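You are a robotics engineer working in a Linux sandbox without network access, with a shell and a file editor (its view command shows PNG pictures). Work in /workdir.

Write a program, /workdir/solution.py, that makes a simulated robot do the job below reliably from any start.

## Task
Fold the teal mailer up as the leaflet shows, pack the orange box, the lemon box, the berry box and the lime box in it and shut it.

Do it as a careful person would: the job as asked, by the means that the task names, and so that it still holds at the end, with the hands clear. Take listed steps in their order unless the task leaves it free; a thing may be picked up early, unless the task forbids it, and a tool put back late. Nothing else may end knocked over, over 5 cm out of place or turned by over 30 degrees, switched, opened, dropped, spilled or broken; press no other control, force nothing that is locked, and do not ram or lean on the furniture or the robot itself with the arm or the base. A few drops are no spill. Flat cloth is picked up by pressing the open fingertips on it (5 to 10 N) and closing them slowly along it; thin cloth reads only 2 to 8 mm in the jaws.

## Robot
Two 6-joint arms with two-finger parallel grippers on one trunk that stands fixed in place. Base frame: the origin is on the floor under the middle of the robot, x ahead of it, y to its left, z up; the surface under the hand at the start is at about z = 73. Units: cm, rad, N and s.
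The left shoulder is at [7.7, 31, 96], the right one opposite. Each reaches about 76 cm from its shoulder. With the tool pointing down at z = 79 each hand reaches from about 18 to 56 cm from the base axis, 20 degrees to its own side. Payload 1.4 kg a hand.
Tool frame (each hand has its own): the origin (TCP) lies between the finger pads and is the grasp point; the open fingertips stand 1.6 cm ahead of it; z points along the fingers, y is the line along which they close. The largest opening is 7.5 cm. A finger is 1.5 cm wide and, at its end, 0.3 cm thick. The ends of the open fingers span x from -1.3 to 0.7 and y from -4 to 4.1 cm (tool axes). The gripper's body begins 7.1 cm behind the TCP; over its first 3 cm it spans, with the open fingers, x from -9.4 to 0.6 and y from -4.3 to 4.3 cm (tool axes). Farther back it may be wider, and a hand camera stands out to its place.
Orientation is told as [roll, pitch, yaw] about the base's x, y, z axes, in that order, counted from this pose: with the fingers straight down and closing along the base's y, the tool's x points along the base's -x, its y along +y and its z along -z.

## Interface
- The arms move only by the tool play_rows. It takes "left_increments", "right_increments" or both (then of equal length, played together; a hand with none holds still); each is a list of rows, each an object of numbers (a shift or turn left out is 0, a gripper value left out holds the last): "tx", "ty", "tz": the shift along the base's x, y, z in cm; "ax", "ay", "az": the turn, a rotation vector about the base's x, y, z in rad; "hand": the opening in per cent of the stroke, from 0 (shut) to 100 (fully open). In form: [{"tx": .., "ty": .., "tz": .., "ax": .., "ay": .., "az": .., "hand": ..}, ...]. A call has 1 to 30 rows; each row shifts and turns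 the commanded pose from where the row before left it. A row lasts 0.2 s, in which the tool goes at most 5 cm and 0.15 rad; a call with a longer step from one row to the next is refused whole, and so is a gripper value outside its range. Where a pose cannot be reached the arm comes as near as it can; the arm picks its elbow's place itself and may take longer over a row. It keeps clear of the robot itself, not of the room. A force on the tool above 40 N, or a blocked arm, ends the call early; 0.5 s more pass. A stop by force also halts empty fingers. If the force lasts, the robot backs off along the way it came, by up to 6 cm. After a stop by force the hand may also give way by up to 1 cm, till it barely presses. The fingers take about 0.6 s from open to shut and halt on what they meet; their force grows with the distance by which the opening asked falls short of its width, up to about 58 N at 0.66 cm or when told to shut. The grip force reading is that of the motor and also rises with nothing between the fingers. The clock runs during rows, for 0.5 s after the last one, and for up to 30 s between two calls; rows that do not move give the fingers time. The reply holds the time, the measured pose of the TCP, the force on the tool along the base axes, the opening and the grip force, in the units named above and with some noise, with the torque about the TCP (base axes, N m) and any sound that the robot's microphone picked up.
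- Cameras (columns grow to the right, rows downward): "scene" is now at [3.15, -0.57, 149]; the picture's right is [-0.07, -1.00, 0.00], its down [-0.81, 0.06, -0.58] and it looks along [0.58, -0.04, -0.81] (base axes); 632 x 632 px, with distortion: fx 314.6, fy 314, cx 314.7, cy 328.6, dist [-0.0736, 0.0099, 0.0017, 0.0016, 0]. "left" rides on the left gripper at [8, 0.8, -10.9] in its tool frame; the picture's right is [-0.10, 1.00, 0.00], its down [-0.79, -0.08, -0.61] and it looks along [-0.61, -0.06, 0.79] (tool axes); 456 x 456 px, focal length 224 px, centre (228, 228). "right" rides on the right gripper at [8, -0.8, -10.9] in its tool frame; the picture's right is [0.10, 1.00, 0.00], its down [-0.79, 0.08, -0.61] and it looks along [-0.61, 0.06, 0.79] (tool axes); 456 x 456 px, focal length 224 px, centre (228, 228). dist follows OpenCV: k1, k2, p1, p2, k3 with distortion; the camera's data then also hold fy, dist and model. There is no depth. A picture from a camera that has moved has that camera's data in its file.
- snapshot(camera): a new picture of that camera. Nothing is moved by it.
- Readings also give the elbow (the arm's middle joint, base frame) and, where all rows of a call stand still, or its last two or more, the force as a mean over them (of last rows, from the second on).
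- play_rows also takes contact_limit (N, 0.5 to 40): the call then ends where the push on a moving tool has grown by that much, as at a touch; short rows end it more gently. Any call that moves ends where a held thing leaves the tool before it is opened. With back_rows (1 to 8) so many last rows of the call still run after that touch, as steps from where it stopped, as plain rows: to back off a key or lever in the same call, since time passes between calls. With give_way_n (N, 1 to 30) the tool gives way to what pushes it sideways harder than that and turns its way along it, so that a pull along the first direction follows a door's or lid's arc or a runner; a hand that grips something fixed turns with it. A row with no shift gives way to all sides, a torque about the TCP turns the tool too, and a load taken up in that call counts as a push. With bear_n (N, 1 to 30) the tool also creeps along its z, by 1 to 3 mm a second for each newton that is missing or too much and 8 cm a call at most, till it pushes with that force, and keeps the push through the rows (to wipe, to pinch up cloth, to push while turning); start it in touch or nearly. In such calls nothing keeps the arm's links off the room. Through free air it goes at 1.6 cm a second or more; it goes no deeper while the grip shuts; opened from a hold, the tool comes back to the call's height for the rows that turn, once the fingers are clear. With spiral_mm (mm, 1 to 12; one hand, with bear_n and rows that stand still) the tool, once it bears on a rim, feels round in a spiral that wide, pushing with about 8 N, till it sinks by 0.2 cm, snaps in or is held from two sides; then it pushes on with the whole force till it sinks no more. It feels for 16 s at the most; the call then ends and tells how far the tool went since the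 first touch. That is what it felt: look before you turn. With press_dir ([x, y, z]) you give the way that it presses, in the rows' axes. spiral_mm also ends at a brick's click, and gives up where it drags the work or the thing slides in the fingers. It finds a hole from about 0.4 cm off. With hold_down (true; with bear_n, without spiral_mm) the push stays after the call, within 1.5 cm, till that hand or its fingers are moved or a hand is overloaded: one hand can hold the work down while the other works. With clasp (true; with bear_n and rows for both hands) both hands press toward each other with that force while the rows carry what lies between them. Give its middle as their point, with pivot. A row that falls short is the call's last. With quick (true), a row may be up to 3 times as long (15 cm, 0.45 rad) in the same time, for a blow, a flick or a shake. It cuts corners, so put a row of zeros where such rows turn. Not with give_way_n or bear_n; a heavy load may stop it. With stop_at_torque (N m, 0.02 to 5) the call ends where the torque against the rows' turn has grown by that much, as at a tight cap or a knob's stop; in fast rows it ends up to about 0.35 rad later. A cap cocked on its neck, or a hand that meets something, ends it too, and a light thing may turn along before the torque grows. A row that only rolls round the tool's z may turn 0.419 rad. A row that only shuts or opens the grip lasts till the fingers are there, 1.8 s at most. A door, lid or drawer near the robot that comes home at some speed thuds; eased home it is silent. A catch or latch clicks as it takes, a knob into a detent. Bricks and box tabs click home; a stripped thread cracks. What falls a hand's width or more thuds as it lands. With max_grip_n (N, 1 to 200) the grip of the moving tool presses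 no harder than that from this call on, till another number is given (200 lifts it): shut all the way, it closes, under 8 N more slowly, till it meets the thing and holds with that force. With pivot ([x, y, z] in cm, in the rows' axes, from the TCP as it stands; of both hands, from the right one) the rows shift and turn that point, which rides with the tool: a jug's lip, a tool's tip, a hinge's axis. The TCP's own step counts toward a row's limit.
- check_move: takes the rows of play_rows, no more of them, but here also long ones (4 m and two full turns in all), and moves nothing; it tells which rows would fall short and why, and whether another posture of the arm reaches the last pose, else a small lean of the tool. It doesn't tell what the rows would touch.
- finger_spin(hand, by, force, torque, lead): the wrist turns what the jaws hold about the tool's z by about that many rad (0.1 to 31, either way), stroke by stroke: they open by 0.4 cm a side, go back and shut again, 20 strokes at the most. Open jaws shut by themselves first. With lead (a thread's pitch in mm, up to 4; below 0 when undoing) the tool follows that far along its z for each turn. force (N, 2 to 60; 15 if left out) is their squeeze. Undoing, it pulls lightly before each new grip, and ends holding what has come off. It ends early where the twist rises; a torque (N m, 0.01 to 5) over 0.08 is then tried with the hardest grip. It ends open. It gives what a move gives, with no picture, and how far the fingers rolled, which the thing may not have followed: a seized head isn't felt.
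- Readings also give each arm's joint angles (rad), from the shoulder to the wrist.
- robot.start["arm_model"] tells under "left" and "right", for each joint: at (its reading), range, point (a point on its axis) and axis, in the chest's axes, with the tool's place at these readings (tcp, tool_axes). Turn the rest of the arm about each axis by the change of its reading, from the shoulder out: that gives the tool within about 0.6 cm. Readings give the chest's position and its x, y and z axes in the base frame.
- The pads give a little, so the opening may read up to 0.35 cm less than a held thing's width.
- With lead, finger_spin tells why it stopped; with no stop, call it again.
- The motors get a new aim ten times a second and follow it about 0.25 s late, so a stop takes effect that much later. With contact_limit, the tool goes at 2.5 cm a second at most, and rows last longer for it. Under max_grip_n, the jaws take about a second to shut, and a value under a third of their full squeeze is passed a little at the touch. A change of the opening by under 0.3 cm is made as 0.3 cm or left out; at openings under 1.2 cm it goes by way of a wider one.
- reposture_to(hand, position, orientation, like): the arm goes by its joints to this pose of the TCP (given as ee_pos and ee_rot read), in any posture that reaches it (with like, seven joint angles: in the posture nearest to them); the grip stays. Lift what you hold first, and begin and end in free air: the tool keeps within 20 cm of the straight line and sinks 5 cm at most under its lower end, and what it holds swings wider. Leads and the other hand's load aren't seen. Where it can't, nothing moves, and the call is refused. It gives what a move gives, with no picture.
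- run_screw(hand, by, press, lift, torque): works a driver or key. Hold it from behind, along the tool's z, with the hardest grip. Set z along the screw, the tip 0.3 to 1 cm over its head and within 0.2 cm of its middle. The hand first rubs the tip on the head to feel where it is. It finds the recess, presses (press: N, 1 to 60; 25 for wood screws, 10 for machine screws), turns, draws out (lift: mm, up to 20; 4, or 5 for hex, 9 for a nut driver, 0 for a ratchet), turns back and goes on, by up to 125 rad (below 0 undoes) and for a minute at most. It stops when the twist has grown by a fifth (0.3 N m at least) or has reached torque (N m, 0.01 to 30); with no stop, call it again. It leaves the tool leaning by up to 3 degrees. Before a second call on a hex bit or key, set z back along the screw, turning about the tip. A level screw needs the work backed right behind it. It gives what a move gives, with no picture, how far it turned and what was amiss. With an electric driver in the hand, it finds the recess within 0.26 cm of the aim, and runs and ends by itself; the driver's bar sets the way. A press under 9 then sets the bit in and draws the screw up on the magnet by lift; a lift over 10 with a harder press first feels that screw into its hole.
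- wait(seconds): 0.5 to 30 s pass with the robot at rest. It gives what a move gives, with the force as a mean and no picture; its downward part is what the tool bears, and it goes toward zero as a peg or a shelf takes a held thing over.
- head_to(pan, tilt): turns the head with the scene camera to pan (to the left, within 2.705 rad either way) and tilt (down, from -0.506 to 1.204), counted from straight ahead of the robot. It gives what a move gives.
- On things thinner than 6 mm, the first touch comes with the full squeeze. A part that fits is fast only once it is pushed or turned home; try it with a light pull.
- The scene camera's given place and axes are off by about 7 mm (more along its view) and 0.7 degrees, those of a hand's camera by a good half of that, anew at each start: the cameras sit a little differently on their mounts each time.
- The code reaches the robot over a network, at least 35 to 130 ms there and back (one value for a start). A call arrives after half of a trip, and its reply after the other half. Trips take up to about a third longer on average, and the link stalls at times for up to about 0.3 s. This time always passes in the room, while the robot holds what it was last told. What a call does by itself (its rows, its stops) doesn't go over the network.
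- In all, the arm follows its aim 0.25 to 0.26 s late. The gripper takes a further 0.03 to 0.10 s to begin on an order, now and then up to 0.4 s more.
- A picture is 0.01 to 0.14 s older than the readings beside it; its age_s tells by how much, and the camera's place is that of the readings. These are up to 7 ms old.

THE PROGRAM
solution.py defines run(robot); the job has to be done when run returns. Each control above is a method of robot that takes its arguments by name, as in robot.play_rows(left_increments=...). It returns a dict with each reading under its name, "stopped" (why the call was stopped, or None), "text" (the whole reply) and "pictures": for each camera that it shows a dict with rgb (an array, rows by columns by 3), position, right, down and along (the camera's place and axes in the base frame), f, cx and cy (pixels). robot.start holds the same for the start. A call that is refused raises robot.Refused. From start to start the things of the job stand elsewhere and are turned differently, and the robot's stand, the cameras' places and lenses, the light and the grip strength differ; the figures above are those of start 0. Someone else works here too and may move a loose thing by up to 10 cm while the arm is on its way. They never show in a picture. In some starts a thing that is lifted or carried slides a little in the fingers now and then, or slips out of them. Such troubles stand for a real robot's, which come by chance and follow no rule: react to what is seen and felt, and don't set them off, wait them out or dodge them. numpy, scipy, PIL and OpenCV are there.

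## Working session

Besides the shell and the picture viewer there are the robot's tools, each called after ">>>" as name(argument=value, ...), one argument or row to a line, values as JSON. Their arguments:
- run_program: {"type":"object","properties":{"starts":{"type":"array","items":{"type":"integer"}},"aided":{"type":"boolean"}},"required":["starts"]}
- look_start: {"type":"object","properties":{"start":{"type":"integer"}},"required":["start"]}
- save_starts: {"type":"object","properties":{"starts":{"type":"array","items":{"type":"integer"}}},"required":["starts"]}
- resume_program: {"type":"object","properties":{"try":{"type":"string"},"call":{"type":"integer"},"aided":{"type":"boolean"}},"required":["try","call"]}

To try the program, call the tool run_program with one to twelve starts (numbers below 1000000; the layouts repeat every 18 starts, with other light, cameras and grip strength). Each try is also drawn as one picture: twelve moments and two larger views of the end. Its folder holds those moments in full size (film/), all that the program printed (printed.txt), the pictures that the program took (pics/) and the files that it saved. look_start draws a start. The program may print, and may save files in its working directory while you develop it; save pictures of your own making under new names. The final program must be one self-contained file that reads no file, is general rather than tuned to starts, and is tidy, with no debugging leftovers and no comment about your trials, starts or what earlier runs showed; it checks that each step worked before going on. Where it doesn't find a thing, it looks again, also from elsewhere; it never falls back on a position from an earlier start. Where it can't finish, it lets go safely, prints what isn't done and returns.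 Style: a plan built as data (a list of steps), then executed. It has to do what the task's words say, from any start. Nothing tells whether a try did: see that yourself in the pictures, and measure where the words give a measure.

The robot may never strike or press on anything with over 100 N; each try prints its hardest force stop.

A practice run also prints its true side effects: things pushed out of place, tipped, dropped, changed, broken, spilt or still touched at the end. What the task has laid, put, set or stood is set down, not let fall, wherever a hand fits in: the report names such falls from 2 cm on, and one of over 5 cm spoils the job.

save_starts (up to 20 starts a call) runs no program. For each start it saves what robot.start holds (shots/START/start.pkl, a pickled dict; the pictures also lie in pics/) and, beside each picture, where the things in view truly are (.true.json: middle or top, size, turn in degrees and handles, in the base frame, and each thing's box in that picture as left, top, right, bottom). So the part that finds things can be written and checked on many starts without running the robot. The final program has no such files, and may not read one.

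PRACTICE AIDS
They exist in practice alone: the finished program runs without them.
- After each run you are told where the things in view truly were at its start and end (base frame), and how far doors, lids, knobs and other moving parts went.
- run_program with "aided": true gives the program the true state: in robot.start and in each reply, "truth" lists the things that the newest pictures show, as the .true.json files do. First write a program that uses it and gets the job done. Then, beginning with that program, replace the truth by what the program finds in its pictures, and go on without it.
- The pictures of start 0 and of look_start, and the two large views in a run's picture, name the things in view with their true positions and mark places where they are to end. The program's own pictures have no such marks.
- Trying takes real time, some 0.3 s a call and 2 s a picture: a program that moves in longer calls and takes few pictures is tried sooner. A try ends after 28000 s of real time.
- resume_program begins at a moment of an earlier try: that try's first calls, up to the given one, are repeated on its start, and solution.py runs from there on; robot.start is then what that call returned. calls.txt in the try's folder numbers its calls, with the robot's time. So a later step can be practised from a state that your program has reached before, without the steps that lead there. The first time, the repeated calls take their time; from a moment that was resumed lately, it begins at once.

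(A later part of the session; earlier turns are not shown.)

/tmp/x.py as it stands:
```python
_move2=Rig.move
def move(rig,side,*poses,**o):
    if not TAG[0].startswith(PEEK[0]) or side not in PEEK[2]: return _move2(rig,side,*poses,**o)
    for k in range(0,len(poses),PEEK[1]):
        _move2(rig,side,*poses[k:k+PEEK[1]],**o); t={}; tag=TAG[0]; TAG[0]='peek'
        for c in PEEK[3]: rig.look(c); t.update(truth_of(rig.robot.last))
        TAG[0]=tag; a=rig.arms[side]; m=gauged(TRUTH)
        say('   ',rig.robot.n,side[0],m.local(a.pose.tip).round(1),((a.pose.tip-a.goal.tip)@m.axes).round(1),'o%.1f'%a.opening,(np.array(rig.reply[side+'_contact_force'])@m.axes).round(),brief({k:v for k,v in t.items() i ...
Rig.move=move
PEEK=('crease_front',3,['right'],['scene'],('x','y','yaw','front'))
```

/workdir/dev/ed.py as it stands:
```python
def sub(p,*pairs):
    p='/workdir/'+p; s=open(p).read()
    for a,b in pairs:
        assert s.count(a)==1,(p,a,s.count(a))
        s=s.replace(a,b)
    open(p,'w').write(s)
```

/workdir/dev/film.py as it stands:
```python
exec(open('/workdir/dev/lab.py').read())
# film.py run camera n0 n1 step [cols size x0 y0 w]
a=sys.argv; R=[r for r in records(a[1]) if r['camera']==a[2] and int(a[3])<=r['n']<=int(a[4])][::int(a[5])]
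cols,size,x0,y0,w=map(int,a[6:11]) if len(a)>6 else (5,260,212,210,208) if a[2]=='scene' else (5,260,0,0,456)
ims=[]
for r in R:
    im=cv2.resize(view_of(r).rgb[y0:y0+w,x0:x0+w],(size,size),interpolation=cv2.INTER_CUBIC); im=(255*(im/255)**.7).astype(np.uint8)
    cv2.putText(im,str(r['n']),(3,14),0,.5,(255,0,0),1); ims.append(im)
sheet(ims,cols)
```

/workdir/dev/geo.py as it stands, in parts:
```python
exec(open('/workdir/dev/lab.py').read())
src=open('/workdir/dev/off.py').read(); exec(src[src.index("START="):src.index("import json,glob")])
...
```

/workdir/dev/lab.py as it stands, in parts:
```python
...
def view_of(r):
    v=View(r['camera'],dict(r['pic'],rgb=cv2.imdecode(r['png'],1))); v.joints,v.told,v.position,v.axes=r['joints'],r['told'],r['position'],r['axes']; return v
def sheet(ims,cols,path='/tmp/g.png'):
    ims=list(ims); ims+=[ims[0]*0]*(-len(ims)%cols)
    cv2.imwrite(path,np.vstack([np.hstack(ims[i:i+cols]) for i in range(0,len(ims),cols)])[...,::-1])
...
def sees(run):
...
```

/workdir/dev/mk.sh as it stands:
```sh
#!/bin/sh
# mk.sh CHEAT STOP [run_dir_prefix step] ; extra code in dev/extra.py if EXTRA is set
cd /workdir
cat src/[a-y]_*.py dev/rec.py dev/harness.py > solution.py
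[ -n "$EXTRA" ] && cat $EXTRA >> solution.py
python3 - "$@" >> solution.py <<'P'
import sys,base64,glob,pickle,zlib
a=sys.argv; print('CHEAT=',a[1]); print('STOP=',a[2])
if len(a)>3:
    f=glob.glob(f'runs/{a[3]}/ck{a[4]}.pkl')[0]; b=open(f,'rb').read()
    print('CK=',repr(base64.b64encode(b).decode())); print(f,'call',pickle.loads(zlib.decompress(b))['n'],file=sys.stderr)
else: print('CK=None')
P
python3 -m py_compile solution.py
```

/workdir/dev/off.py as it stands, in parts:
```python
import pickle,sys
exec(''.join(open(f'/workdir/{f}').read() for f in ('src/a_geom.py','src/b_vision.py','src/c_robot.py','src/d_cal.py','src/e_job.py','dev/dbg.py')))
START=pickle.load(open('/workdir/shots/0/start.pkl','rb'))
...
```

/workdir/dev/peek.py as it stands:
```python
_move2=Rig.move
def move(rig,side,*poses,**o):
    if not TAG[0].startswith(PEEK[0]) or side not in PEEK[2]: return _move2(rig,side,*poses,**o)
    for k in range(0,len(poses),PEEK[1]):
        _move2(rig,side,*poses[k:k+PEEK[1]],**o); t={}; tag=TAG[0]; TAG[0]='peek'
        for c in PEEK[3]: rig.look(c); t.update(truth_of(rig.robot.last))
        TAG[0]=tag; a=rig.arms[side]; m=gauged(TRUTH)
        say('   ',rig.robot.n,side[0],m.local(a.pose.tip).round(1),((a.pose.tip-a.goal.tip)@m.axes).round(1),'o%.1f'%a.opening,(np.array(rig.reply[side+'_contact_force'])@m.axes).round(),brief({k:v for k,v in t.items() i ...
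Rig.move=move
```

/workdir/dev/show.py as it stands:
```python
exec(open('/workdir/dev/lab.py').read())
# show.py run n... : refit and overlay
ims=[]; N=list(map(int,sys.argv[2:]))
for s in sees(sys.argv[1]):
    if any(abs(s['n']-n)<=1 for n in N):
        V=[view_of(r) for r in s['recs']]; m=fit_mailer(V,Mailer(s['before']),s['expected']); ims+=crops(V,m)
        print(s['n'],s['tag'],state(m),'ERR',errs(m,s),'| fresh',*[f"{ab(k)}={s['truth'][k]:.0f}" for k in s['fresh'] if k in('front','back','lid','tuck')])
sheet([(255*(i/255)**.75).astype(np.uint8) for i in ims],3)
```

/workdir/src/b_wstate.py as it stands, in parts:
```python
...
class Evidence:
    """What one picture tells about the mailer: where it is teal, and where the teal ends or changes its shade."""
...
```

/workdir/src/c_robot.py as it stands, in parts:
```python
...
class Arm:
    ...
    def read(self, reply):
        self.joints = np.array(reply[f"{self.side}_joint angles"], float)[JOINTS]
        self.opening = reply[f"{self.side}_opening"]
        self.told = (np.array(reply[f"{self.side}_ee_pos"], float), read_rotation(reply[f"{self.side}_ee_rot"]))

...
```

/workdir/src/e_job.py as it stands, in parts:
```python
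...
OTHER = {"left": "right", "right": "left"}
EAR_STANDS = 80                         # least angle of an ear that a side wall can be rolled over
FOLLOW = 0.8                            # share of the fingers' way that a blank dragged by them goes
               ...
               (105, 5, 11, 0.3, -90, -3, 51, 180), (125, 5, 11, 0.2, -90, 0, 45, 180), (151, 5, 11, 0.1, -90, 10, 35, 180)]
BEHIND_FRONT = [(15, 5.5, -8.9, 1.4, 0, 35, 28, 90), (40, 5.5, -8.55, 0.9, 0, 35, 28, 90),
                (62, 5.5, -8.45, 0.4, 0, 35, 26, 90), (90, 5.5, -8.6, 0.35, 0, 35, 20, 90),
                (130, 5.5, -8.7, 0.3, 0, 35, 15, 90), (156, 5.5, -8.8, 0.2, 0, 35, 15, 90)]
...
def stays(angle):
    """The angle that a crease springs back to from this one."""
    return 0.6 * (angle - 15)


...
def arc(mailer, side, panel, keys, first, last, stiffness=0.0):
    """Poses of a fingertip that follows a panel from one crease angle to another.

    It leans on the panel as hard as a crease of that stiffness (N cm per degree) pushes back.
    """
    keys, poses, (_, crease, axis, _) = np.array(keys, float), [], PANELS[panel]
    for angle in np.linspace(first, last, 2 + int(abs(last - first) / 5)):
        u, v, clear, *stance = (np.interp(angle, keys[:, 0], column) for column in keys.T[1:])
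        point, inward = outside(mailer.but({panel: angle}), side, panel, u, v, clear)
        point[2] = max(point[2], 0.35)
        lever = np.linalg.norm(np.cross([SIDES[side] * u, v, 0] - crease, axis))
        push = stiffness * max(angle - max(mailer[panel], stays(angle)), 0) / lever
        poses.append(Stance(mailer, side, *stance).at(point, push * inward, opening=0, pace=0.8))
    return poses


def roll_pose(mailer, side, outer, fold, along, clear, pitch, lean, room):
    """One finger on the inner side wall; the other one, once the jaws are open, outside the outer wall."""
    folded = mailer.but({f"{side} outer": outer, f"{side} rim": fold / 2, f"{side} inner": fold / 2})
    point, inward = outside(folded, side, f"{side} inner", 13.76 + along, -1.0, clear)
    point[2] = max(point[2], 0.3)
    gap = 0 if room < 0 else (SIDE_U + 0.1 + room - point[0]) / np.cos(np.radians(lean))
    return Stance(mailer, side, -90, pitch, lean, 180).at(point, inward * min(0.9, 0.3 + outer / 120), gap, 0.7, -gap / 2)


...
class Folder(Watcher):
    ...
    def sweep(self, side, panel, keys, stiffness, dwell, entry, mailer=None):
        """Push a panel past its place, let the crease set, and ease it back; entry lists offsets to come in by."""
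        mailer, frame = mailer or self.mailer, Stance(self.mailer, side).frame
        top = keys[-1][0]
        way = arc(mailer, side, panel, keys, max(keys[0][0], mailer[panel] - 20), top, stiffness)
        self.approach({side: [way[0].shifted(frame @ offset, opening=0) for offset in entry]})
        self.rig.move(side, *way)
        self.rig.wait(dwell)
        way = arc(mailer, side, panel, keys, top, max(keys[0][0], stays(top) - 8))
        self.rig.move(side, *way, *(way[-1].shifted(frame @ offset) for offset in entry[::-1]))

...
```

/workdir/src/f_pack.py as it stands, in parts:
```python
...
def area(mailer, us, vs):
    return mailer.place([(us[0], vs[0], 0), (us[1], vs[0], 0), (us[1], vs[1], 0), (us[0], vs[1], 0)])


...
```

```bash
cd /workdir && cat runs/082_start0/log.txt | cut -c1-170
```

```text
== 9 c177
[c177 t310] crease_front
     STOP 186 stopped in row 4 (right hand): the force on the tool passed  ([29.78, -5.89, 75.48], [-1.6, -0.2, 2.7], 0.0)
     !! c186 a move was cut short: stopped in row 4 (right hand): the for 
    189 r [  5.1 -11.    0.5] [ 0.  -0.  -0.1] o0.0 [ 1. -1.  2.] x=41.1 y=-0.6 yaw=-90 front=16
    191 r [  9.6 -11.2   6.7] [-0.1 -0.1 -0.1] o0.0 [-1.  2. -2.] x=41.1 y=-0.6 yaw=-90 front=16
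     -> front=14 back=82 tuck=-12 lfe=3 lw=-5 rfe=2 rw=19 x=41.8 y=-0.5 yaw=-90 ERR lw-5
[c195 t329] crease_front
    208 r [ 5.2 -9.9  0.5] [ 0.1 -0.9 -0.4] o0.0 [ 1. -4.  0.] x=41.1 y=-0.6 yaw=-90 front=13
    210 r [ 5.2 -9.5  1.3] [ 0.1 -1.1 -0.7] o0.0 [-0. -5. -1.] x=41.1 y=-0.6 yaw=-90 front=23
    212 r [ 5.1 -9.1  2.2] [ 0.4 -1.  -0.7] o0.0 [ 1. -5. -4.] x=41.4 y=-0.7 yaw=-88 front=34
    214 r [ 5.2 -8.6  2.7] [ 0.7 -1.1 -0.9] o0.0 [ 1. -4. -3.] x=41.7 y=-0.8 yaw=-87 front=41
    216 r [ 5.2 -8.3  3.1] [ 0.9 -1.3 -0.9] o0.0 [ 1. -5. -1.] x=41.9 y=-0.8 yaw=-85 front=48
    218 r [ 5.  -7.8  3.2] [ 0.7 -1.4 -0.9] o0.0 [ 2. -5.  3.] x=42.2 y=-0.8 yaw=-84 front=55
    220 r [ 4.7 -5.6  3.5] [ 0.4 -0.2 -0.5] o0.0 [ 1. -5.  1.] x=42.2 y=-0.8 yaw=-84 front=82
    222 r [ 4.7 -5.4  2.9] [ 0.3 -0.8 -0.7] o0.0 [ 0. -4.  1.] x=42.3 y=-0.8 yaw=-84 front=85
    224 r [ 4.7 -5.2  2. ] [ 0.3 -1.2 -1. ] o0.0 [ 0. -5.  2.] x=42.4 y=-0.8 yaw=-83 front=90
    226 r [ 4.7 -5.2  1. ] [ 0.4 -1.7 -1.1] o0.0 [ 0. -5.  2.] x=42.5 y=-0.9 yaw=-82 front=93
    229 r [ 4.6 -5.3  1.9] [ 0.3 -1.3 -0.8] o0.0 [-1.  1. -2.] x=42.6 y=-0.9 yaw=-82 front=89
    231 r [ 4.7 -5.9  2.6] [ 0.5 -1.1 -0.8] o0.0 [-1.  2. -2.] x=42.6 y=-0.9 yaw=-82 front=81
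    233 r [ 4.4 -6.5  3.2] [ 0.4 -0.8 -0.7] o0.0 [-0.  1. -1.] x=42.6 y=-0.9 yaw=-82 front=74
    235 r [ 4.2 -7.1  3.6] [ 0.3 -0.4 -0.5] o0.0 [-0.  2. -2.] x=42.6 y=-0.9 yaw=-82 front=66
    237 r [ 3.9 -7.9  3.7] [ 0.1 -0.3 -0.3] o0.0 [ 0. -0. -0.] x=42.6 y=-0.9 yaw=-82 front=57
    239 r [ 3.5 -9.9  3.6] [ 0.1 -0.1 -0.2] o0.0 [-2.  2. -1.] x=42.6 y=-0.9 yaw=-82 front=53
    241 r [ 3.3 -9.9  9.8] [-0.1  0.2  0. ] o0.0 [ 0.  1. -3.] x=42.6 y=-0.9 yaw=-82 front=53
     -> front=58 back=80 tuck=-9 lfe=1 lw=-3 rfe=0 x=43.3 yaw=-81 ERR 
[c247 t385] slide upright
     -> lw=-7 rfe=-2 x=42.5 y=-0.5 yaw=-87 ERR lw-8
[c257 t399] crease_front
    271 r [ 4.9 -7.8  2.7] [-0.1  0.   0.1] o0.0 [-0. -1. -2.] x=41.7 y=-0.7 yaw=-88 front=54
    273 r [ 5.  -7.1  3.3] [-0.1 -0.2 -0.1] o0.0 [-1. -1. -2.] x=41.7 y=-0.7 yaw=-88 front=65
    275 r [ 5.  -6.2  3.8] [-0.  -0.2 -0. ] o0.0 [ 1. -1. -3.] x=41.7 y=-0.7 yaw=-88 front=77
    277 r [ 5.1 -5.2  4. ] [ 0.  -0.1 -0.1] o0.0 [ 1. -3.  1.] x=41.8 y=-0.7 yaw=-88 front=92
    279 r [ 5.1 -4.4  3.9] [ 0.1 -0.3 -0.2] o0.0 [ 2. -6.  1.] x=41.8 y=-0.7 yaw=-88 front=105
    281 r [ 5.1 -3.5  3.6] [ 0.1 -0.3 -0.2] o0.0 [ 1. -4.  2.] x=41.8 y=-0.7 yaw=-88 front=119
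    283 r [ 5.1 -2.6  3.1] [ 0.1 -0.2 -0.1] o0.0 [ 0. -3.  3.] x=41.8 y=-0.7 yaw=-87 front=135
    285 r [ 5.1 -2.1  2.6] [ 0.1 -0.4  0.2] o0.0 [ 3. -6.  7.] x=41.8 y=-0.7 yaw=-87 front=144
    287 r [ 5.1 -2.1  2.4] [ 0.1 -0.6  0.2] o0.0 [ 2. -7.  8.] x=41.8 y=-0.7 yaw=-87 front=148
    290 r [ 4.8 -2.5  2.8] [-0.1 -0.5  0.1] o0.0 [ 0.  2. -0.] x=41.9 y=-0.7 yaw=-87 front=141
    292 r [ 5.  -3.3  3.4] [ 0.1 -0.5 -0. ] o0.0 [-0.  1. -0.] x=41.9 y=-0.7 yaw=-87 front=127
    294 r [ 5.  -4.1  3.8] [ 0.1 -0.5 -0.1] o0.0 [-1.  2. -1.] x=41.9 y=-0.8 yaw=-87 front=112
    296 r [ 4.9 -5.   4. ] [ 0.  -0.3 -0.1] o0.0 [-0.  1. -2.] x=41.9 y=-0.8 yaw=-87 front=98
    298 r [ 4.9 -5.8  4. ] [ 0.1 -0.1  0. ] o0.0 [-1.  3. -2.] x=41.9 y=-0.8 yaw=-87 front=89
    300 r [ 4.9 -7.8  4. ] [ 0.1 -0.   0.1] o0.0 [ 0.  1. -1.] x=41.9 y=-0.8 yaw=-87 front=89
    302 r [ 4.8 -8.  10.2] [-0.1  0.1  0.4] o0.0 [ 0. -0. -2.] x=41.9 y=-0.8 yaw=-87 front=89
     -> front=92 lbe=1 ERR lfe+13 lw-8 rfe+13
== 10 c308
[c308 t454] crease_ears right
     -> front=76 back=65 tuck=-38 lfe=-10 lw=-5 rfe=65 rbe=81 ERR lw-5
[c334 t526] crease_ears right
     -> front=76 back=65 tuck=-64 rfe=64 rbe=80 ERR lw-5
[c354 t573] crease_ears right
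     -> front=76 back=66 lid=-4 tuck=-84 lw=-1 rfe=64 rbe=82 rw=23 ERR 
FAILED 10 could not fold the right ears in
```

```bash
cd /workdir && python3 - <<'E'
exec(open('dev/ed.py').read())
sub('src/e_job.py',
("""BEHIND_FRONT = [(15, 5.5, -8.9, 1.4, 0, 35, 28, 90), (40, 5.5, -8.55, 0.9, 0, 35, 28, 90),
                (62, 5.5, -8.45, 0.4, 0, 35, 26, 90), (90, 5.5, -8.6, 0.35, 0, 35, 20, 90),""",
"""BEHIND_FRONT = [(15, 5.5, -9.15, 1.25, 0, 35, 28, 90), (40, 5.5, -9.3, 0.65, 0, 35, 28, 90),
                (65, 5.5, -9.3, 0.35, 0, 35, 27, 90), (95, 5.5, -8.85, 0.35, 0, 35, 20, 90),"""),
("point[2] = max(point[2], 0.35)\n        lever","point[2] = max(point[2], 0.3)\n        lever"))
E
(cat dev/peek.py; echo "PEEK=('crease_ears',4,['right'],['scene'],('x','y','yaw','front','back','right front ear','right back ear'))"; echo "PLAN[10]=PLAN[10]._replace(tries=1)") > /tmp/x.py
EXTRA=/tmp/x.py sh dev/mk.sh 0 11 082_start0 10
```

```text
runs/082_start0/ck10.pkl call 308
```

>>> resume_program(
  try="082_start0",
  call=308,
  aided=true,
)

```text
start 0: the program ran to its end; ended at 551 s after 80 calls; force stops 1, the hardest at 40 N; side effects: none; picture: runs/083_start0/film.png
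truly, at the start (base frame, cm): teal mailer middle [37.1, -0.8, 73.1], turned -73.0 degrees; orange box middle [58.7, 29.6, 73.9], turned -70.0 degrees; teal mailer inside top [37.4, -0.7, 73.2], turned -73.0 degrees; lemon box middle [55.3, -36.3, 73.9], turned -177.0 degrees; berry box middle [52.1, 15.4, 74.1], turned 45.0 degrees; lime box middle [53.8, -25.6, 73.9], turned -147.0 degrees; teal mailer right front ear middle [33.1, -12.6, 73.1], turned to -0.0 degrees (shut 90.0, open 0.0); teal mailer right inner wall middle [41.8, -16.3, 73.1], turned to -0.0 degrees (shut 90.0, open 0.0); teal mailer right wall top middle [41.1, -13.7, 73.1], turned to -0.0 degrees (shut 90.0, open 0.0); teal mailer right outer wall middle [40.2, -11.1, 73.1], turned to -0.0 degrees (shut 90.0, open 0.0); teal mailer right back ear middle [47.0, -8.3, 73.1], turned to 0.0 degrees (shut 90.0, open 0.0); teal mailer front wall middle [30.0, -2.9, 73.1], turned to -0.0 degrees (shut 90.0, open 0.0); teal mailer back wall middle [44.1, 1.4, 73.1], turned to -0.0 degrees (shut 90.0, open 0.0); mill crank middle [44.0, 50.3, 76.1], turned -90.0 degrees; teal mailer right lid wing middle [54.0, -5.3, 73.1], turned to 0.0 degrees (shut 90.0, open 0.0); ring burr middle [38.5, 58.5, 74.3], turned -120.0 degrees
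truly, at the end (base frame, cm): teal mailer middle [42.0, -0.9, 73.1], turned -88.0 degrees; orange box middle [58.7, 29.6, 73.9], turned -70.0 degrees; teal mailer inside top [42.4, -0.9, 73.2], turned -88.0 degrees; lemon box middle [55.3, -36.3, 73.9], turned -177.0 degrees; berry box middle [37.5, 27.1, 73.9], turned 0.0 degrees; lime box middle [37.7, -28.4, 73.9], turned -180.0 degrees; cracked liner middle [44.5, -49.0, 81.7], turned 90.0 degrees; flask cup middle [42.5, -65.0, 89.6], turned -90.0 degrees; mill crank middle [44.0, 50.3, 76.1], turned -90.0 degrees; ring burr middle [38.5, 58.5, 74.3], turned -120.0 degrees; domed thumb nut middle [50.0, 47.0, 75.0], turned 90.0 degrees; flask casing middle [42.5, -65.0, 80.5], turned -90.0 degrees; parts board middle [50.0, 50.0, 74.1], turned -90.0 degrees; setting wheel middle [50.0, 53.3, 74.4], turned 90.0 degrees; mill spindle middle [56.0, 53.5, 80.0], turned 90.0 degrees; teal mailer right inner wall middle [42.7, -17.1, 73.1], turned to 0.1 degrees (shut 90.0, open 0.0)
truly, parts that move: teal mailer right front ear turns from 90 (shut) to 0 (open) degrees: -0 at the start, -27.8 to 139.4 on the way, 82.3 at the end; teal mailer right inner wall turns from 90 (shut) to 0 (open) degrees: -0 at the start, -0 to 0.2 on the way, 0.1 at the end; teal mailer right wall top turns from 90 (shut) to 0 (open) degrees: -0 at the start, -0.1 to -0 on the way, -0.1 at the end; teal mailer right outer wall turns from 90 (shut) to 0 (open) degrees: -0 at the start, -2 to 0.3 on the way, 0 at the end; teal mailer right back ear turns from 90 (shut) to 0 (open) degrees: 0 at the start, -1.3 to 150.6 on the way, 79.2 at the end; teal mailer front wall turns from 90 (shut) to 0 (open) degrees: -0 at the start, -0 to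 148.9 on the way, 76.4 at the end; teal mailer back wall turns from 90 (shut) to 0 (open) degrees: -0 at the start, -0 to 92.4 on the way, 63.3 at the end; teal mailer right lid wing turns from 90 (shut) to 0 (open) degrees: 0 at the start, 0 to 20.5 on the way, 20.2 at the end
DONE 11
c 388 cpu 6 {}
```

```bash
cd /workdir && cat runs/083_start0/log.txt | sed 's/x=4[12].. y=-0.. //; s/ o0.0//' | cut -c1-130; python3 dev/film.py 083 scene 318 380 2 5 260 240 220 190
```

```text
== 10 c309
[c309 t454] crease_ears right
    322 r [11.3  5.6  1.1] [ 0.1  0.  -0.3] [-1.  5. -0.] yaw=-87 back=78
    324 r [11.2  4.4  1.4] [-0.   0.1 -0.2] [-0.  5. -2.] yaw=-87 rbe=12 rfe=-13
    326 r [10.7  3.7  1.8] [-0.   0.5 -0. ] [ 1.  3. -2.] yaw=-88 rbe=32 rfe=-13
    328 r [10.   2.5  1.7] [ 0.1  0.2 -0.3] [ 1.  3. -1.] yaw=-88 rbe=64 rfe=-13 back=92
    330 r [8.8 1.6 1.6] [ 0.   0.  -0.3] [ 1.  2. -2.] yaw=-88 rbe=90 rfe=-13
    332 r [7.4 1.2 1.5] [-0.1 -0.1 -0.3] [ 1.  1. -0.] yaw=-88 rbe=110 rfe=-13 back=82
    334 r [6.  1.9 1.5] [-0.4  0.4  0.1] [ 1. -2.  2.] yaw=-88 rbe=132 rfe=-13 back=79 front=89
    336 r [5.  2.7 1.2] [-0.3  0.6  0.1] [ 0. -2.  2.] yaw=-88 rbe=150 back=78 rfe=-13 front=89
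    339 r [5.9 1.5 1.1] [-0.1 -0.1 -0.3] [-1.  0. -0.] yaw=-88 rbe=124 rfe=-13 back=73 front=89
    341 r [7.  1.1 1.3] [-0.2 -0.3 -0.4] [-0.  2. -1.] yaw=-88 rbe=107 rfe=-13 back=70 front=89
    343 r [8.1 1.2 1.7] [-0.2 -0.2 -0.2] [ 0. -3. -0.] yaw=-88 rbe=92 rfe=-13 back=64
    345 r [9.2 1.4 1.6] [-0.2 -0.3 -0.3] [-1. -3.  2.] yaw=-87 rbe=81 rfe=-13
    347 r [14.8  1.9  8.6] [-0.1  0.2  0.1] [-0.  0. -1.] yaw=-87 rbe=79 rfe=-13
    354 r [10.8 -5.9  1.4] [-0.2 -0.   0.1] [-0. -2.  1.] yaw=-87 rfe=-2 rbe=79 front=89
    356 r [10.9 -4.8  1.4] [-0.1 -0.1 -0. ] [-0. -3.  0.] yaw=-87 rfe=15 rbe=79 front=89
    358 r [10.7 -4.   1.6] [-0.  -0.6 -0.1] [ 0. -3. -1.] yaw=-87 rfe=31 rbe=79 front=94
    360 r [ 9.9 -2.6  2. ] [-0.  -0.2  0.1] [ 2. -3.  1.] yaw=-87 rfe=65 rbe=79 front=93
    362 r [ 8.8 -1.5  2.3] [-0.1  0.3  0.3] [ 1. -1.  0.] yaw=-87 rfe=90 rbe=79 front=89
    364 r [ 7.6 -1.2  2.2] [-0.1  0.2  0.4] [ 1. -3.  2.] yaw=-87 rfe=105 rbe=79 front=86
    366 r [ 6.4 -1.5  1.8] [-0.1  0.1  0.3] [-0. -2.  1.] yaw=-87 rfe=122 rbe=79 front=84
    368 r [ 5.2 -2.   1.7] [-0.3  0.   0.4] [ 0. -0.  1.] yaw=-87 rfe=137 rbe=79 front=84 back=63
    370 r [ 4.8 -2.1  1.7] [-0.4  0.1  0.5] [ 0. -2.  1.] yaw=-87 rfe=139 rbe=79 front=82 back=63
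    373 r [ 5.8 -1.3  1.8] [-0.1  0.5  0.4] [-1.  2. -0.] yaw=-87 rfe=122 rbe=79 front=80 back=63
    375 r [ 6.9 -1.1  2.1] [-0.1  0.4  0.4] [-2.  2. -0.] yaw=-87 rfe=110 rbe=79 front=76
    377 r [ 8.2 -1.5  2. ] [0.1 0.  0.1] [-1.  3. -2.] yaw=-87 rfe=100 rbe=79 front=76
    379 r [ 9.2 -2.   2.1] [-0.1 -0.   0.1] [ 0.  2. -0.] yaw=-87 rfe=85 rbe=79 front=76
    381 r [14.6 -1.8  8.9] [-0.2  0.2  0.4] [-1. -0. -1.] yaw=-87 rfe=82 rbe=79
     -> front=82 back=65 tuck=-37 lfe=-12 lw=-5 rfe=82 rbe=82 rw=20 yaw=-87 ERR lw-5
```

View /tmp/g.png

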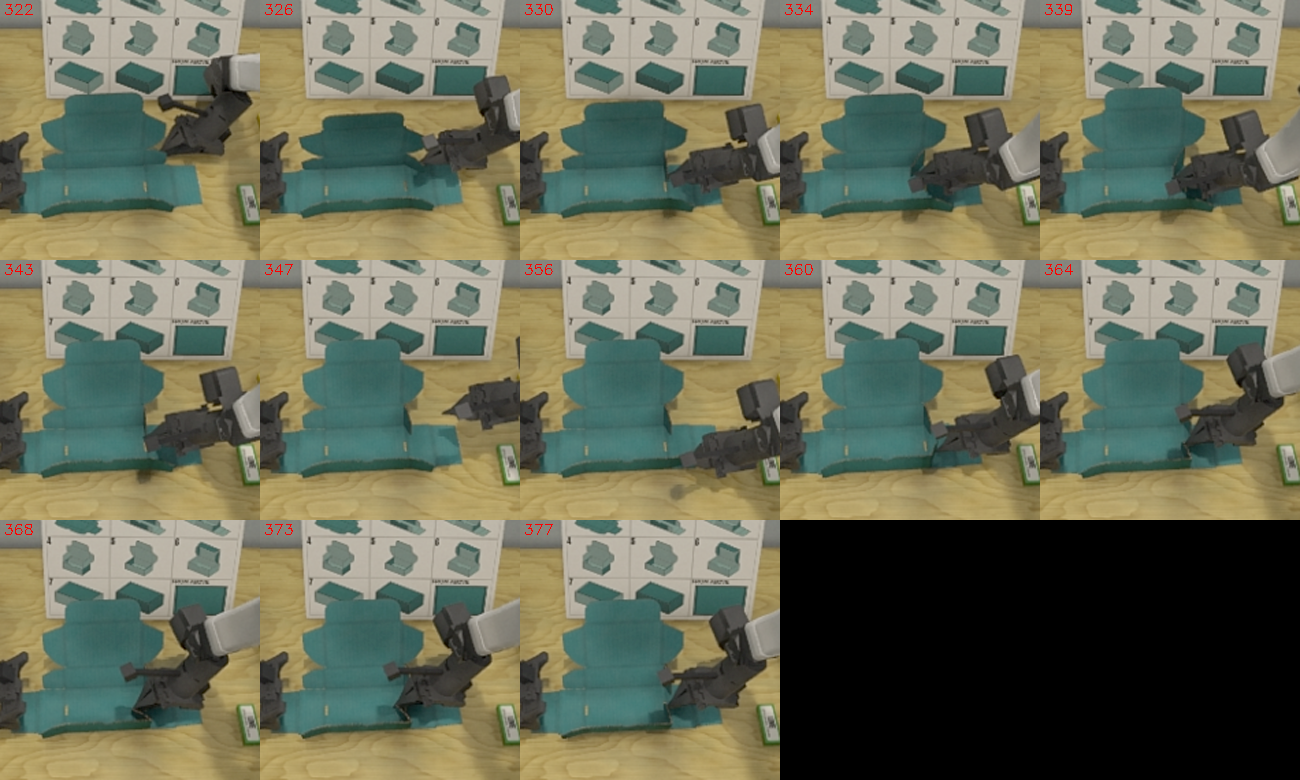

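```bash
cd /workdir && python3 - <<'E'
exec(open('dev/ed.py').read())
sub('src/e_job.py',
("""        way = arc(mailer, side, panel, keys, top, max(keys[0][0], stays(top) - 8))
""","""        same_spot = [(key[0], *keys[-1][1:3], *key[3:]) for key in keys]
        way = arc(mailer, side, panel, same_spot, top, max(keys[0][0], stays(top) - 8))
"""),
("EAR_STANDS = 80 ","EAR_STANDS = 72 "))
E
(cat dev/peek.py; echo "PEEK=('crease_front',3,['right'],['scene'],('x','y','yaw','front'))") > /tmp/x.py
EXTRA=/tmp/x.py sh dev/mk.sh 0 14 080_start0 9
```

```text
runs/080_start0/ck9.pkl call 176
```

>>> resume_program(
  try="080_start0",
  call=176,
  aided=true,
)

```text
start 0: the program ran to its end; ended at 541 s after 120 calls; force stops 0; side effects: none; picture: runs/084_start0/film.png
truly, at the start (base frame, cm): teal mailer middle [37.1, -0.8, 73.1], turned -73.0 degrees; orange box middle [58.7, 29.6, 73.9], turned -70.0 degrees; teal mailer inside top [37.4, -0.7, 73.2], turned -73.0 degrees; lemon box middle [55.3, -36.3, 73.9], turned -177.0 degrees; berry box middle [52.1, 15.4, 74.1], turned 45.0 degrees; lime box middle [53.8, -25.6, 73.9], turned -147.0 degrees; teal mailer right front ear middle [33.1, -12.6, 73.1], turned to -0.0 degrees (shut 90.0, open 0.0); teal mailer right inner wall middle [41.8, -16.3, 73.1], turned to -0.0 degrees (shut 90.0, open 0.0); teal mailer right wall top middle [41.1, -13.7, 73.1], turned to -0.0 degrees (shut 90.0, open 0.0); teal mailer right outer wall middle [40.2, -11.1, 73.1], turned to -0.0 degrees (shut 90.0, open 0.0); teal mailer right back ear middle [47.0, -8.3, 73.1], turned to 0.0 degrees (shut 90.0, open 0.0); teal mailer front wall middle [30.0, -2.9, 73.1], turned to -0.0 degrees (shut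 90.0, open 0.0); teal mailer back wall middle [44.1, 1.4, 73.1], turned to -0.0 degrees (shut 90.0, open 0.0); mill crank middle [44.0, 50.3, 76.1], turned -90.0 degrees; teal mailer right lid wing middle [54.0, -5.3, 73.1], turned to 0.0 degrees (shut 90.0, open 0.0); ring burr middle [38.5, 58.5, 74.3], turned -120.0 degrees
truly, at the end (base frame, cm): teal mailer middle [41.7, -0.8, 73.1], turned -87.0 degrees; orange box middle [58.7, 29.6, 73.9], turned -70.0 degrees; teal mailer inside top [42.1, -0.8, 73.2], turned -87.0 degrees; lemon box middle [55.3, -36.3, 73.9], turned -177.0 degrees; berry box middle [37.5, 27.1, 73.9], turned 0.0 degrees; lime box middle [37.7, -28.4, 73.9], turned -180.0 degrees; cracked liner middle [44.5, -49.0, 81.7], turned 90.0 degrees; flask cup middle [42.5, -65.0, 89.6], turned -90.0 degrees; mill crank middle [44.0, 50.3, 76.1], turned -90.0 degrees; ring burr middle [38.5, 58.5, 74.3], turned -120.0 degrees; domed thumb nut middle [50.0, 47.0, 75.0], turned 90.0 degrees; flask casing middle [42.5, -65.0, 80.5], turned -90.0 degrees; parts board middle [50.0, 50.0, 74.1], turned -90.0 degrees; setting wheel middle [50.0, 53.3, 74.4], turned 90.0 degrees; mill spindle middle [56.0, 53.5, 80.0], turned 90.0 degrees; teal mailer right inner wall middle [42.5, -17.0, 73.1], turned to 0.4 degrees (shut 90.0, open 0.0)
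truly, parts that move: teal mailer right front ear turns from 90 (shut) to 0 (open) degrees: -0 at the start, -26.2 to 135.8 on the way, 64.7 at the end; teal mailer right inner wall turns from 90 (shut) to 0 (open) degrees: -0 at the start, -0 to 0.4 on the way, 0.4 at the end; teal mailer right wall top turns from 90 (shut) to 0 (open) degrees: -0 at the start, -0.1 to 0.3 on the way, 0.3 at the end; teal mailer right outer wall turns from 90 (shut) to 0 (open) degrees: -0 at the start, -0.8 to 0.2 on the way, 0 at the end; teal mailer right back ear turns from 90 (shut) to 0 (open) degrees: 0 at the start, -1.3 to 153.4 on the way, 90.6 at the end; teal mailer front wall turns from 90 (shut) to 0 (open) degrees: -0 at the start, -0 to 148.2 on the way, 74.3 at the end; teal mailer back wall turns from 90 (shut) to 0 (open) degrees: -0 at the start, -0 to 81.7 on the way, 63.8 at the end; teal mailer right lid wing turns from 90 (shut) to 0 (open) degrees: 0 at the start, 0 to 20.5 on the way, 20.2 at the end
FAILED 10 could not fold the right ears in
c 296 cpu 24 {'crease_ears right': 3}
```

```bash
cd /workdir && cat runs/084_start0/log.txt | cut -c1-170
```

```text
== 9 c177
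[c177 t310] crease_front
    189 r [ 4.5 -9.9  0.8] [-0.3 -0.4 -0.4] o0.0 [ 2. -2. -0.] x=41.2 y=-0.5 yaw=-89 front=15
    191 r [ 4.5 -9.3  2.2] [-0.3 -0.2 -0.4] o0.0 [ 2. -3. -3.] x=41.2 y=-0.5 yaw=-89 front=32
    193 r [ 4.5 -8.5  3.2] [-0.1 -0.  -0.4] o0.0 [ 1. -2. -4.] x=41.4 y=-0.6 yaw=-88 front=46
    195 r [ 4.6 -7.4  4. ] [-0.1  0.1 -0.3] o0.0 [-0. -1. -4.] x=41.5 y=-0.6 yaw=-88 front=62
    197 r [ 4.4 -6.2  4.3] [-0.   0.4 -0.1] o0.0 [ 1. -3.  2.] x=41.6 y=-0.7 yaw=-87 front=77
    199 r [ 4.3 -4.9  4.3] [-0.2  0.7 -0.1] o0.0 [ 1. -5.  0.] x=41.6 y=-0.7 yaw=-87 front=94
    201 r [ 4.3 -3.8  4.1] [-0.2  0.7 -0. ] o0.0 [ 1. -4.  1.] x=41.6 y=-0.7 yaw=-87 front=110
    203 r [ 4.4 -2.9  3.6] [-0.2  0.8 -0.1] o0.0 [-1. -2.  1.] x=41.6 y=-0.7 yaw=-87 front=125
    205 r [ 4.5 -2.4  2.9] [-0.1  0.6 -0.1] o0.0 [ 2. -5.  4.] x=41.7 y=-0.7 yaw=-86 front=139
    207 r [ 4.3 -2.   2.5] [-0.3  0.4  0.4] o0.0 [ 2. -5.  9.] x=41.7 y=-0.7 yaw=-86 front=146
    210 r [ 4.1 -2.4  2.9] [-0.5  0.4  0.2] o0.0 [-0.  0. -0.] x=41.7 y=-0.7 yaw=-86 front=141
    212 r [ 4.2 -3.1  3.6] [-0.3  0.5  0. ] o0.0 [-0.  1. -0.] x=41.7 y=-0.7 yaw=-86 front=127
    214 r [ 4.3 -4.   4. ] [-0.2  0.4 -0. ] o0.0 [-0.  1. -1.] x=41.7 y=-0.7 yaw=-86 front=111
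    216 r [ 4.2 -4.9  4.3] [-0.2  0.6 -0. ] o0.0 [-2.  2. -1.] x=41.7 y=-0.7 yaw=-86 front=98
    218 r [ 4.1 -5.9  4.4] [-0.2  0.6  0.1] o0.0 [-1.  2. -1.] x=41.7 y=-0.7 yaw=-86 front=88
    220 r [ 3.9 -8.1  4.1] [-0.3  0.6  0. ] o0.0 [-1.  3. -2.] x=41.7 y=-0.7 yaw=-86 front=88
    222 r [ 3.8 -8.1 10.6] [-0.4  0.8  0.5] o0.0 [ 1. -0. -3.] x=41.7 y=-0.7 yaw=-86 front=88
     -> front=92 back=81 tuck=-10 lfe=3 lw=-6 rw=20 x=42.6 y=-0.5 yaw=-86 ERR lfe+15 lw-7 rfe+12
== 10 c228
[c228 t364] crease_ears right
     -> front=92 back=66 tuck=-38 rfe=56 rbe=93 ERR lfe+15 lw-7
[c257 t439] crease_ears right
     -> front=80 back=66 tuck=-64 lfe=-11 lw=-4 rfe=68 rbe=96 ERR rbe+5
[c277 t486] crease_ears right
     -> front=80 back=63 tuck=-88 lfe=-9 lw=0 rfe=68 rbe=92 rw=25 ERR rw+5
FAILED 10 could not fold the right ears in
```

```bash
cd /workdir && python3 dev/show.py 084 227 256 296
```

```text
228 crease_front front=92 back=81 tuck=-10 lw=-6 rw=20 ERR lfe+15 lw-7 rfe+12 x+0.25 y+0.12 | fresh
257 crease_ears right front=92 back=66 tuck=-38 lw=-6 rfe=56 rbe=93 rw=20 ERR lfe+15 lw-7 | fresh
295 crease_ears right front=80 back=63 tuck=-88 lfe=-9 rfe=68 rbe=92 rw=25 ERR lfe+3 rfe+4 rw+5 y-0.22 | fresh
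```

View /tmp/g.png

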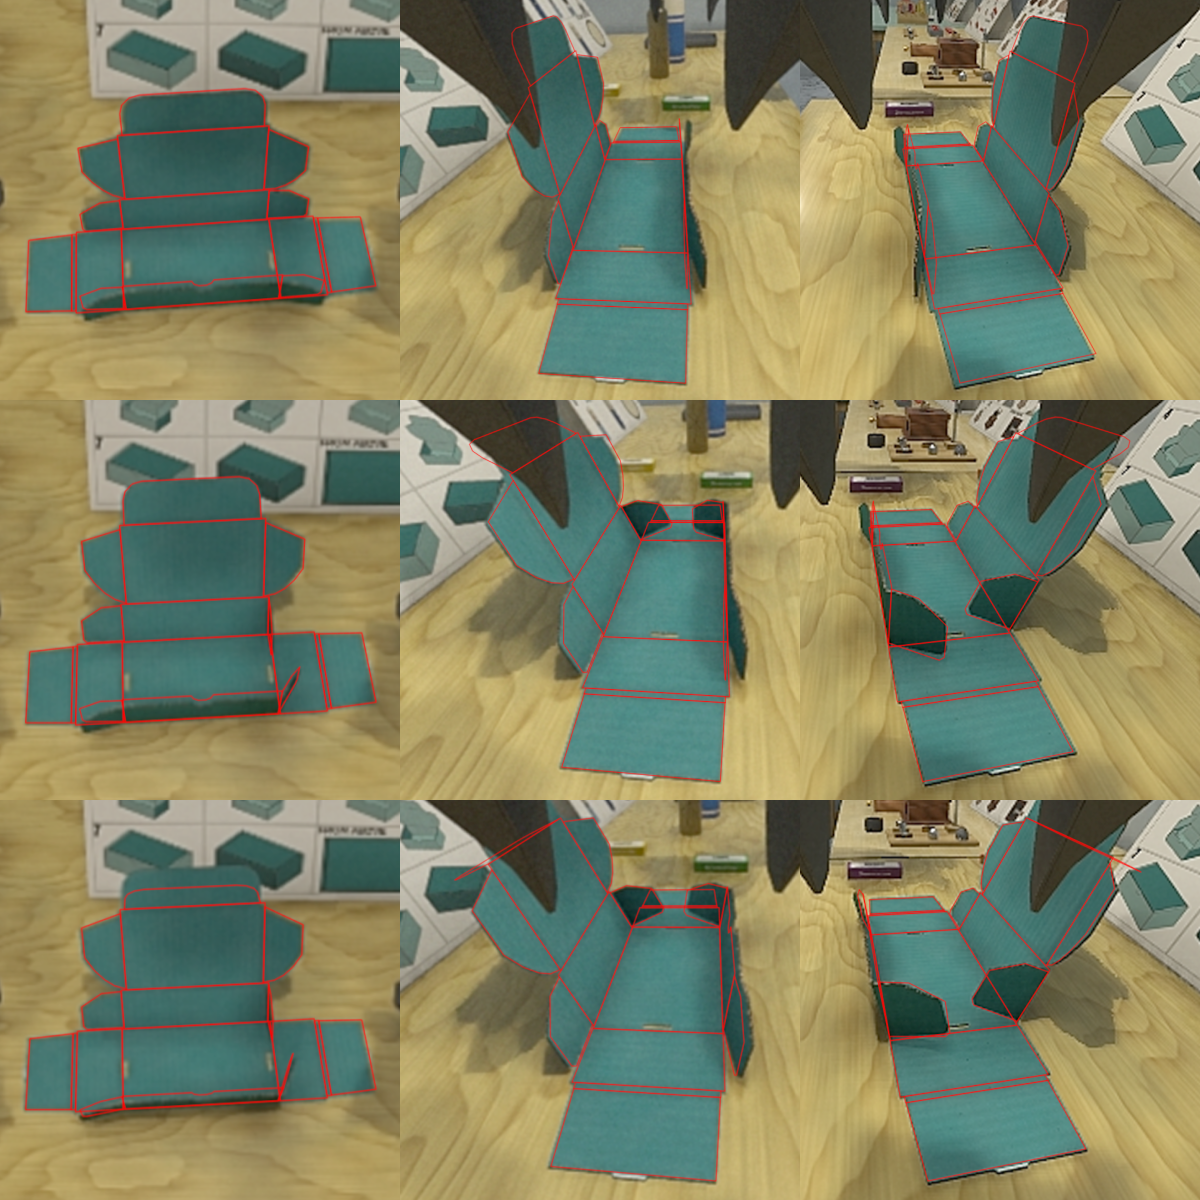

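```bash
cd /workdir && cat > /tmp/v1.py <<'E'
exec(open('/workdir/dev/lab.py').read())
ims=[]
for s in sees('084'):
    if s['n']==257:
        V=[view_of(r) for r in s['recs']]
        for v in V:
            sl=(slice(150,606),slice(90,546)) if v.camera=='scene' else (slice(None,None,-1),)*2
            e=Evidence(v)
            ims+=[v.rgb[sl],cv2.applyColorMap(np.uint8(np.clip(v.cyan[sl]*255/0.9+40,0,255)),cv2.COLORMAP_JET)[...,::-1],np.repeat(np.uint8(e.area[sl]*127+127)[...,None],3,2)]
sheet(ims[0:3]+ims[3:6]+ims[6:9],3)
E
python3 /tmp/v1.py
```

```text
(no output)
```

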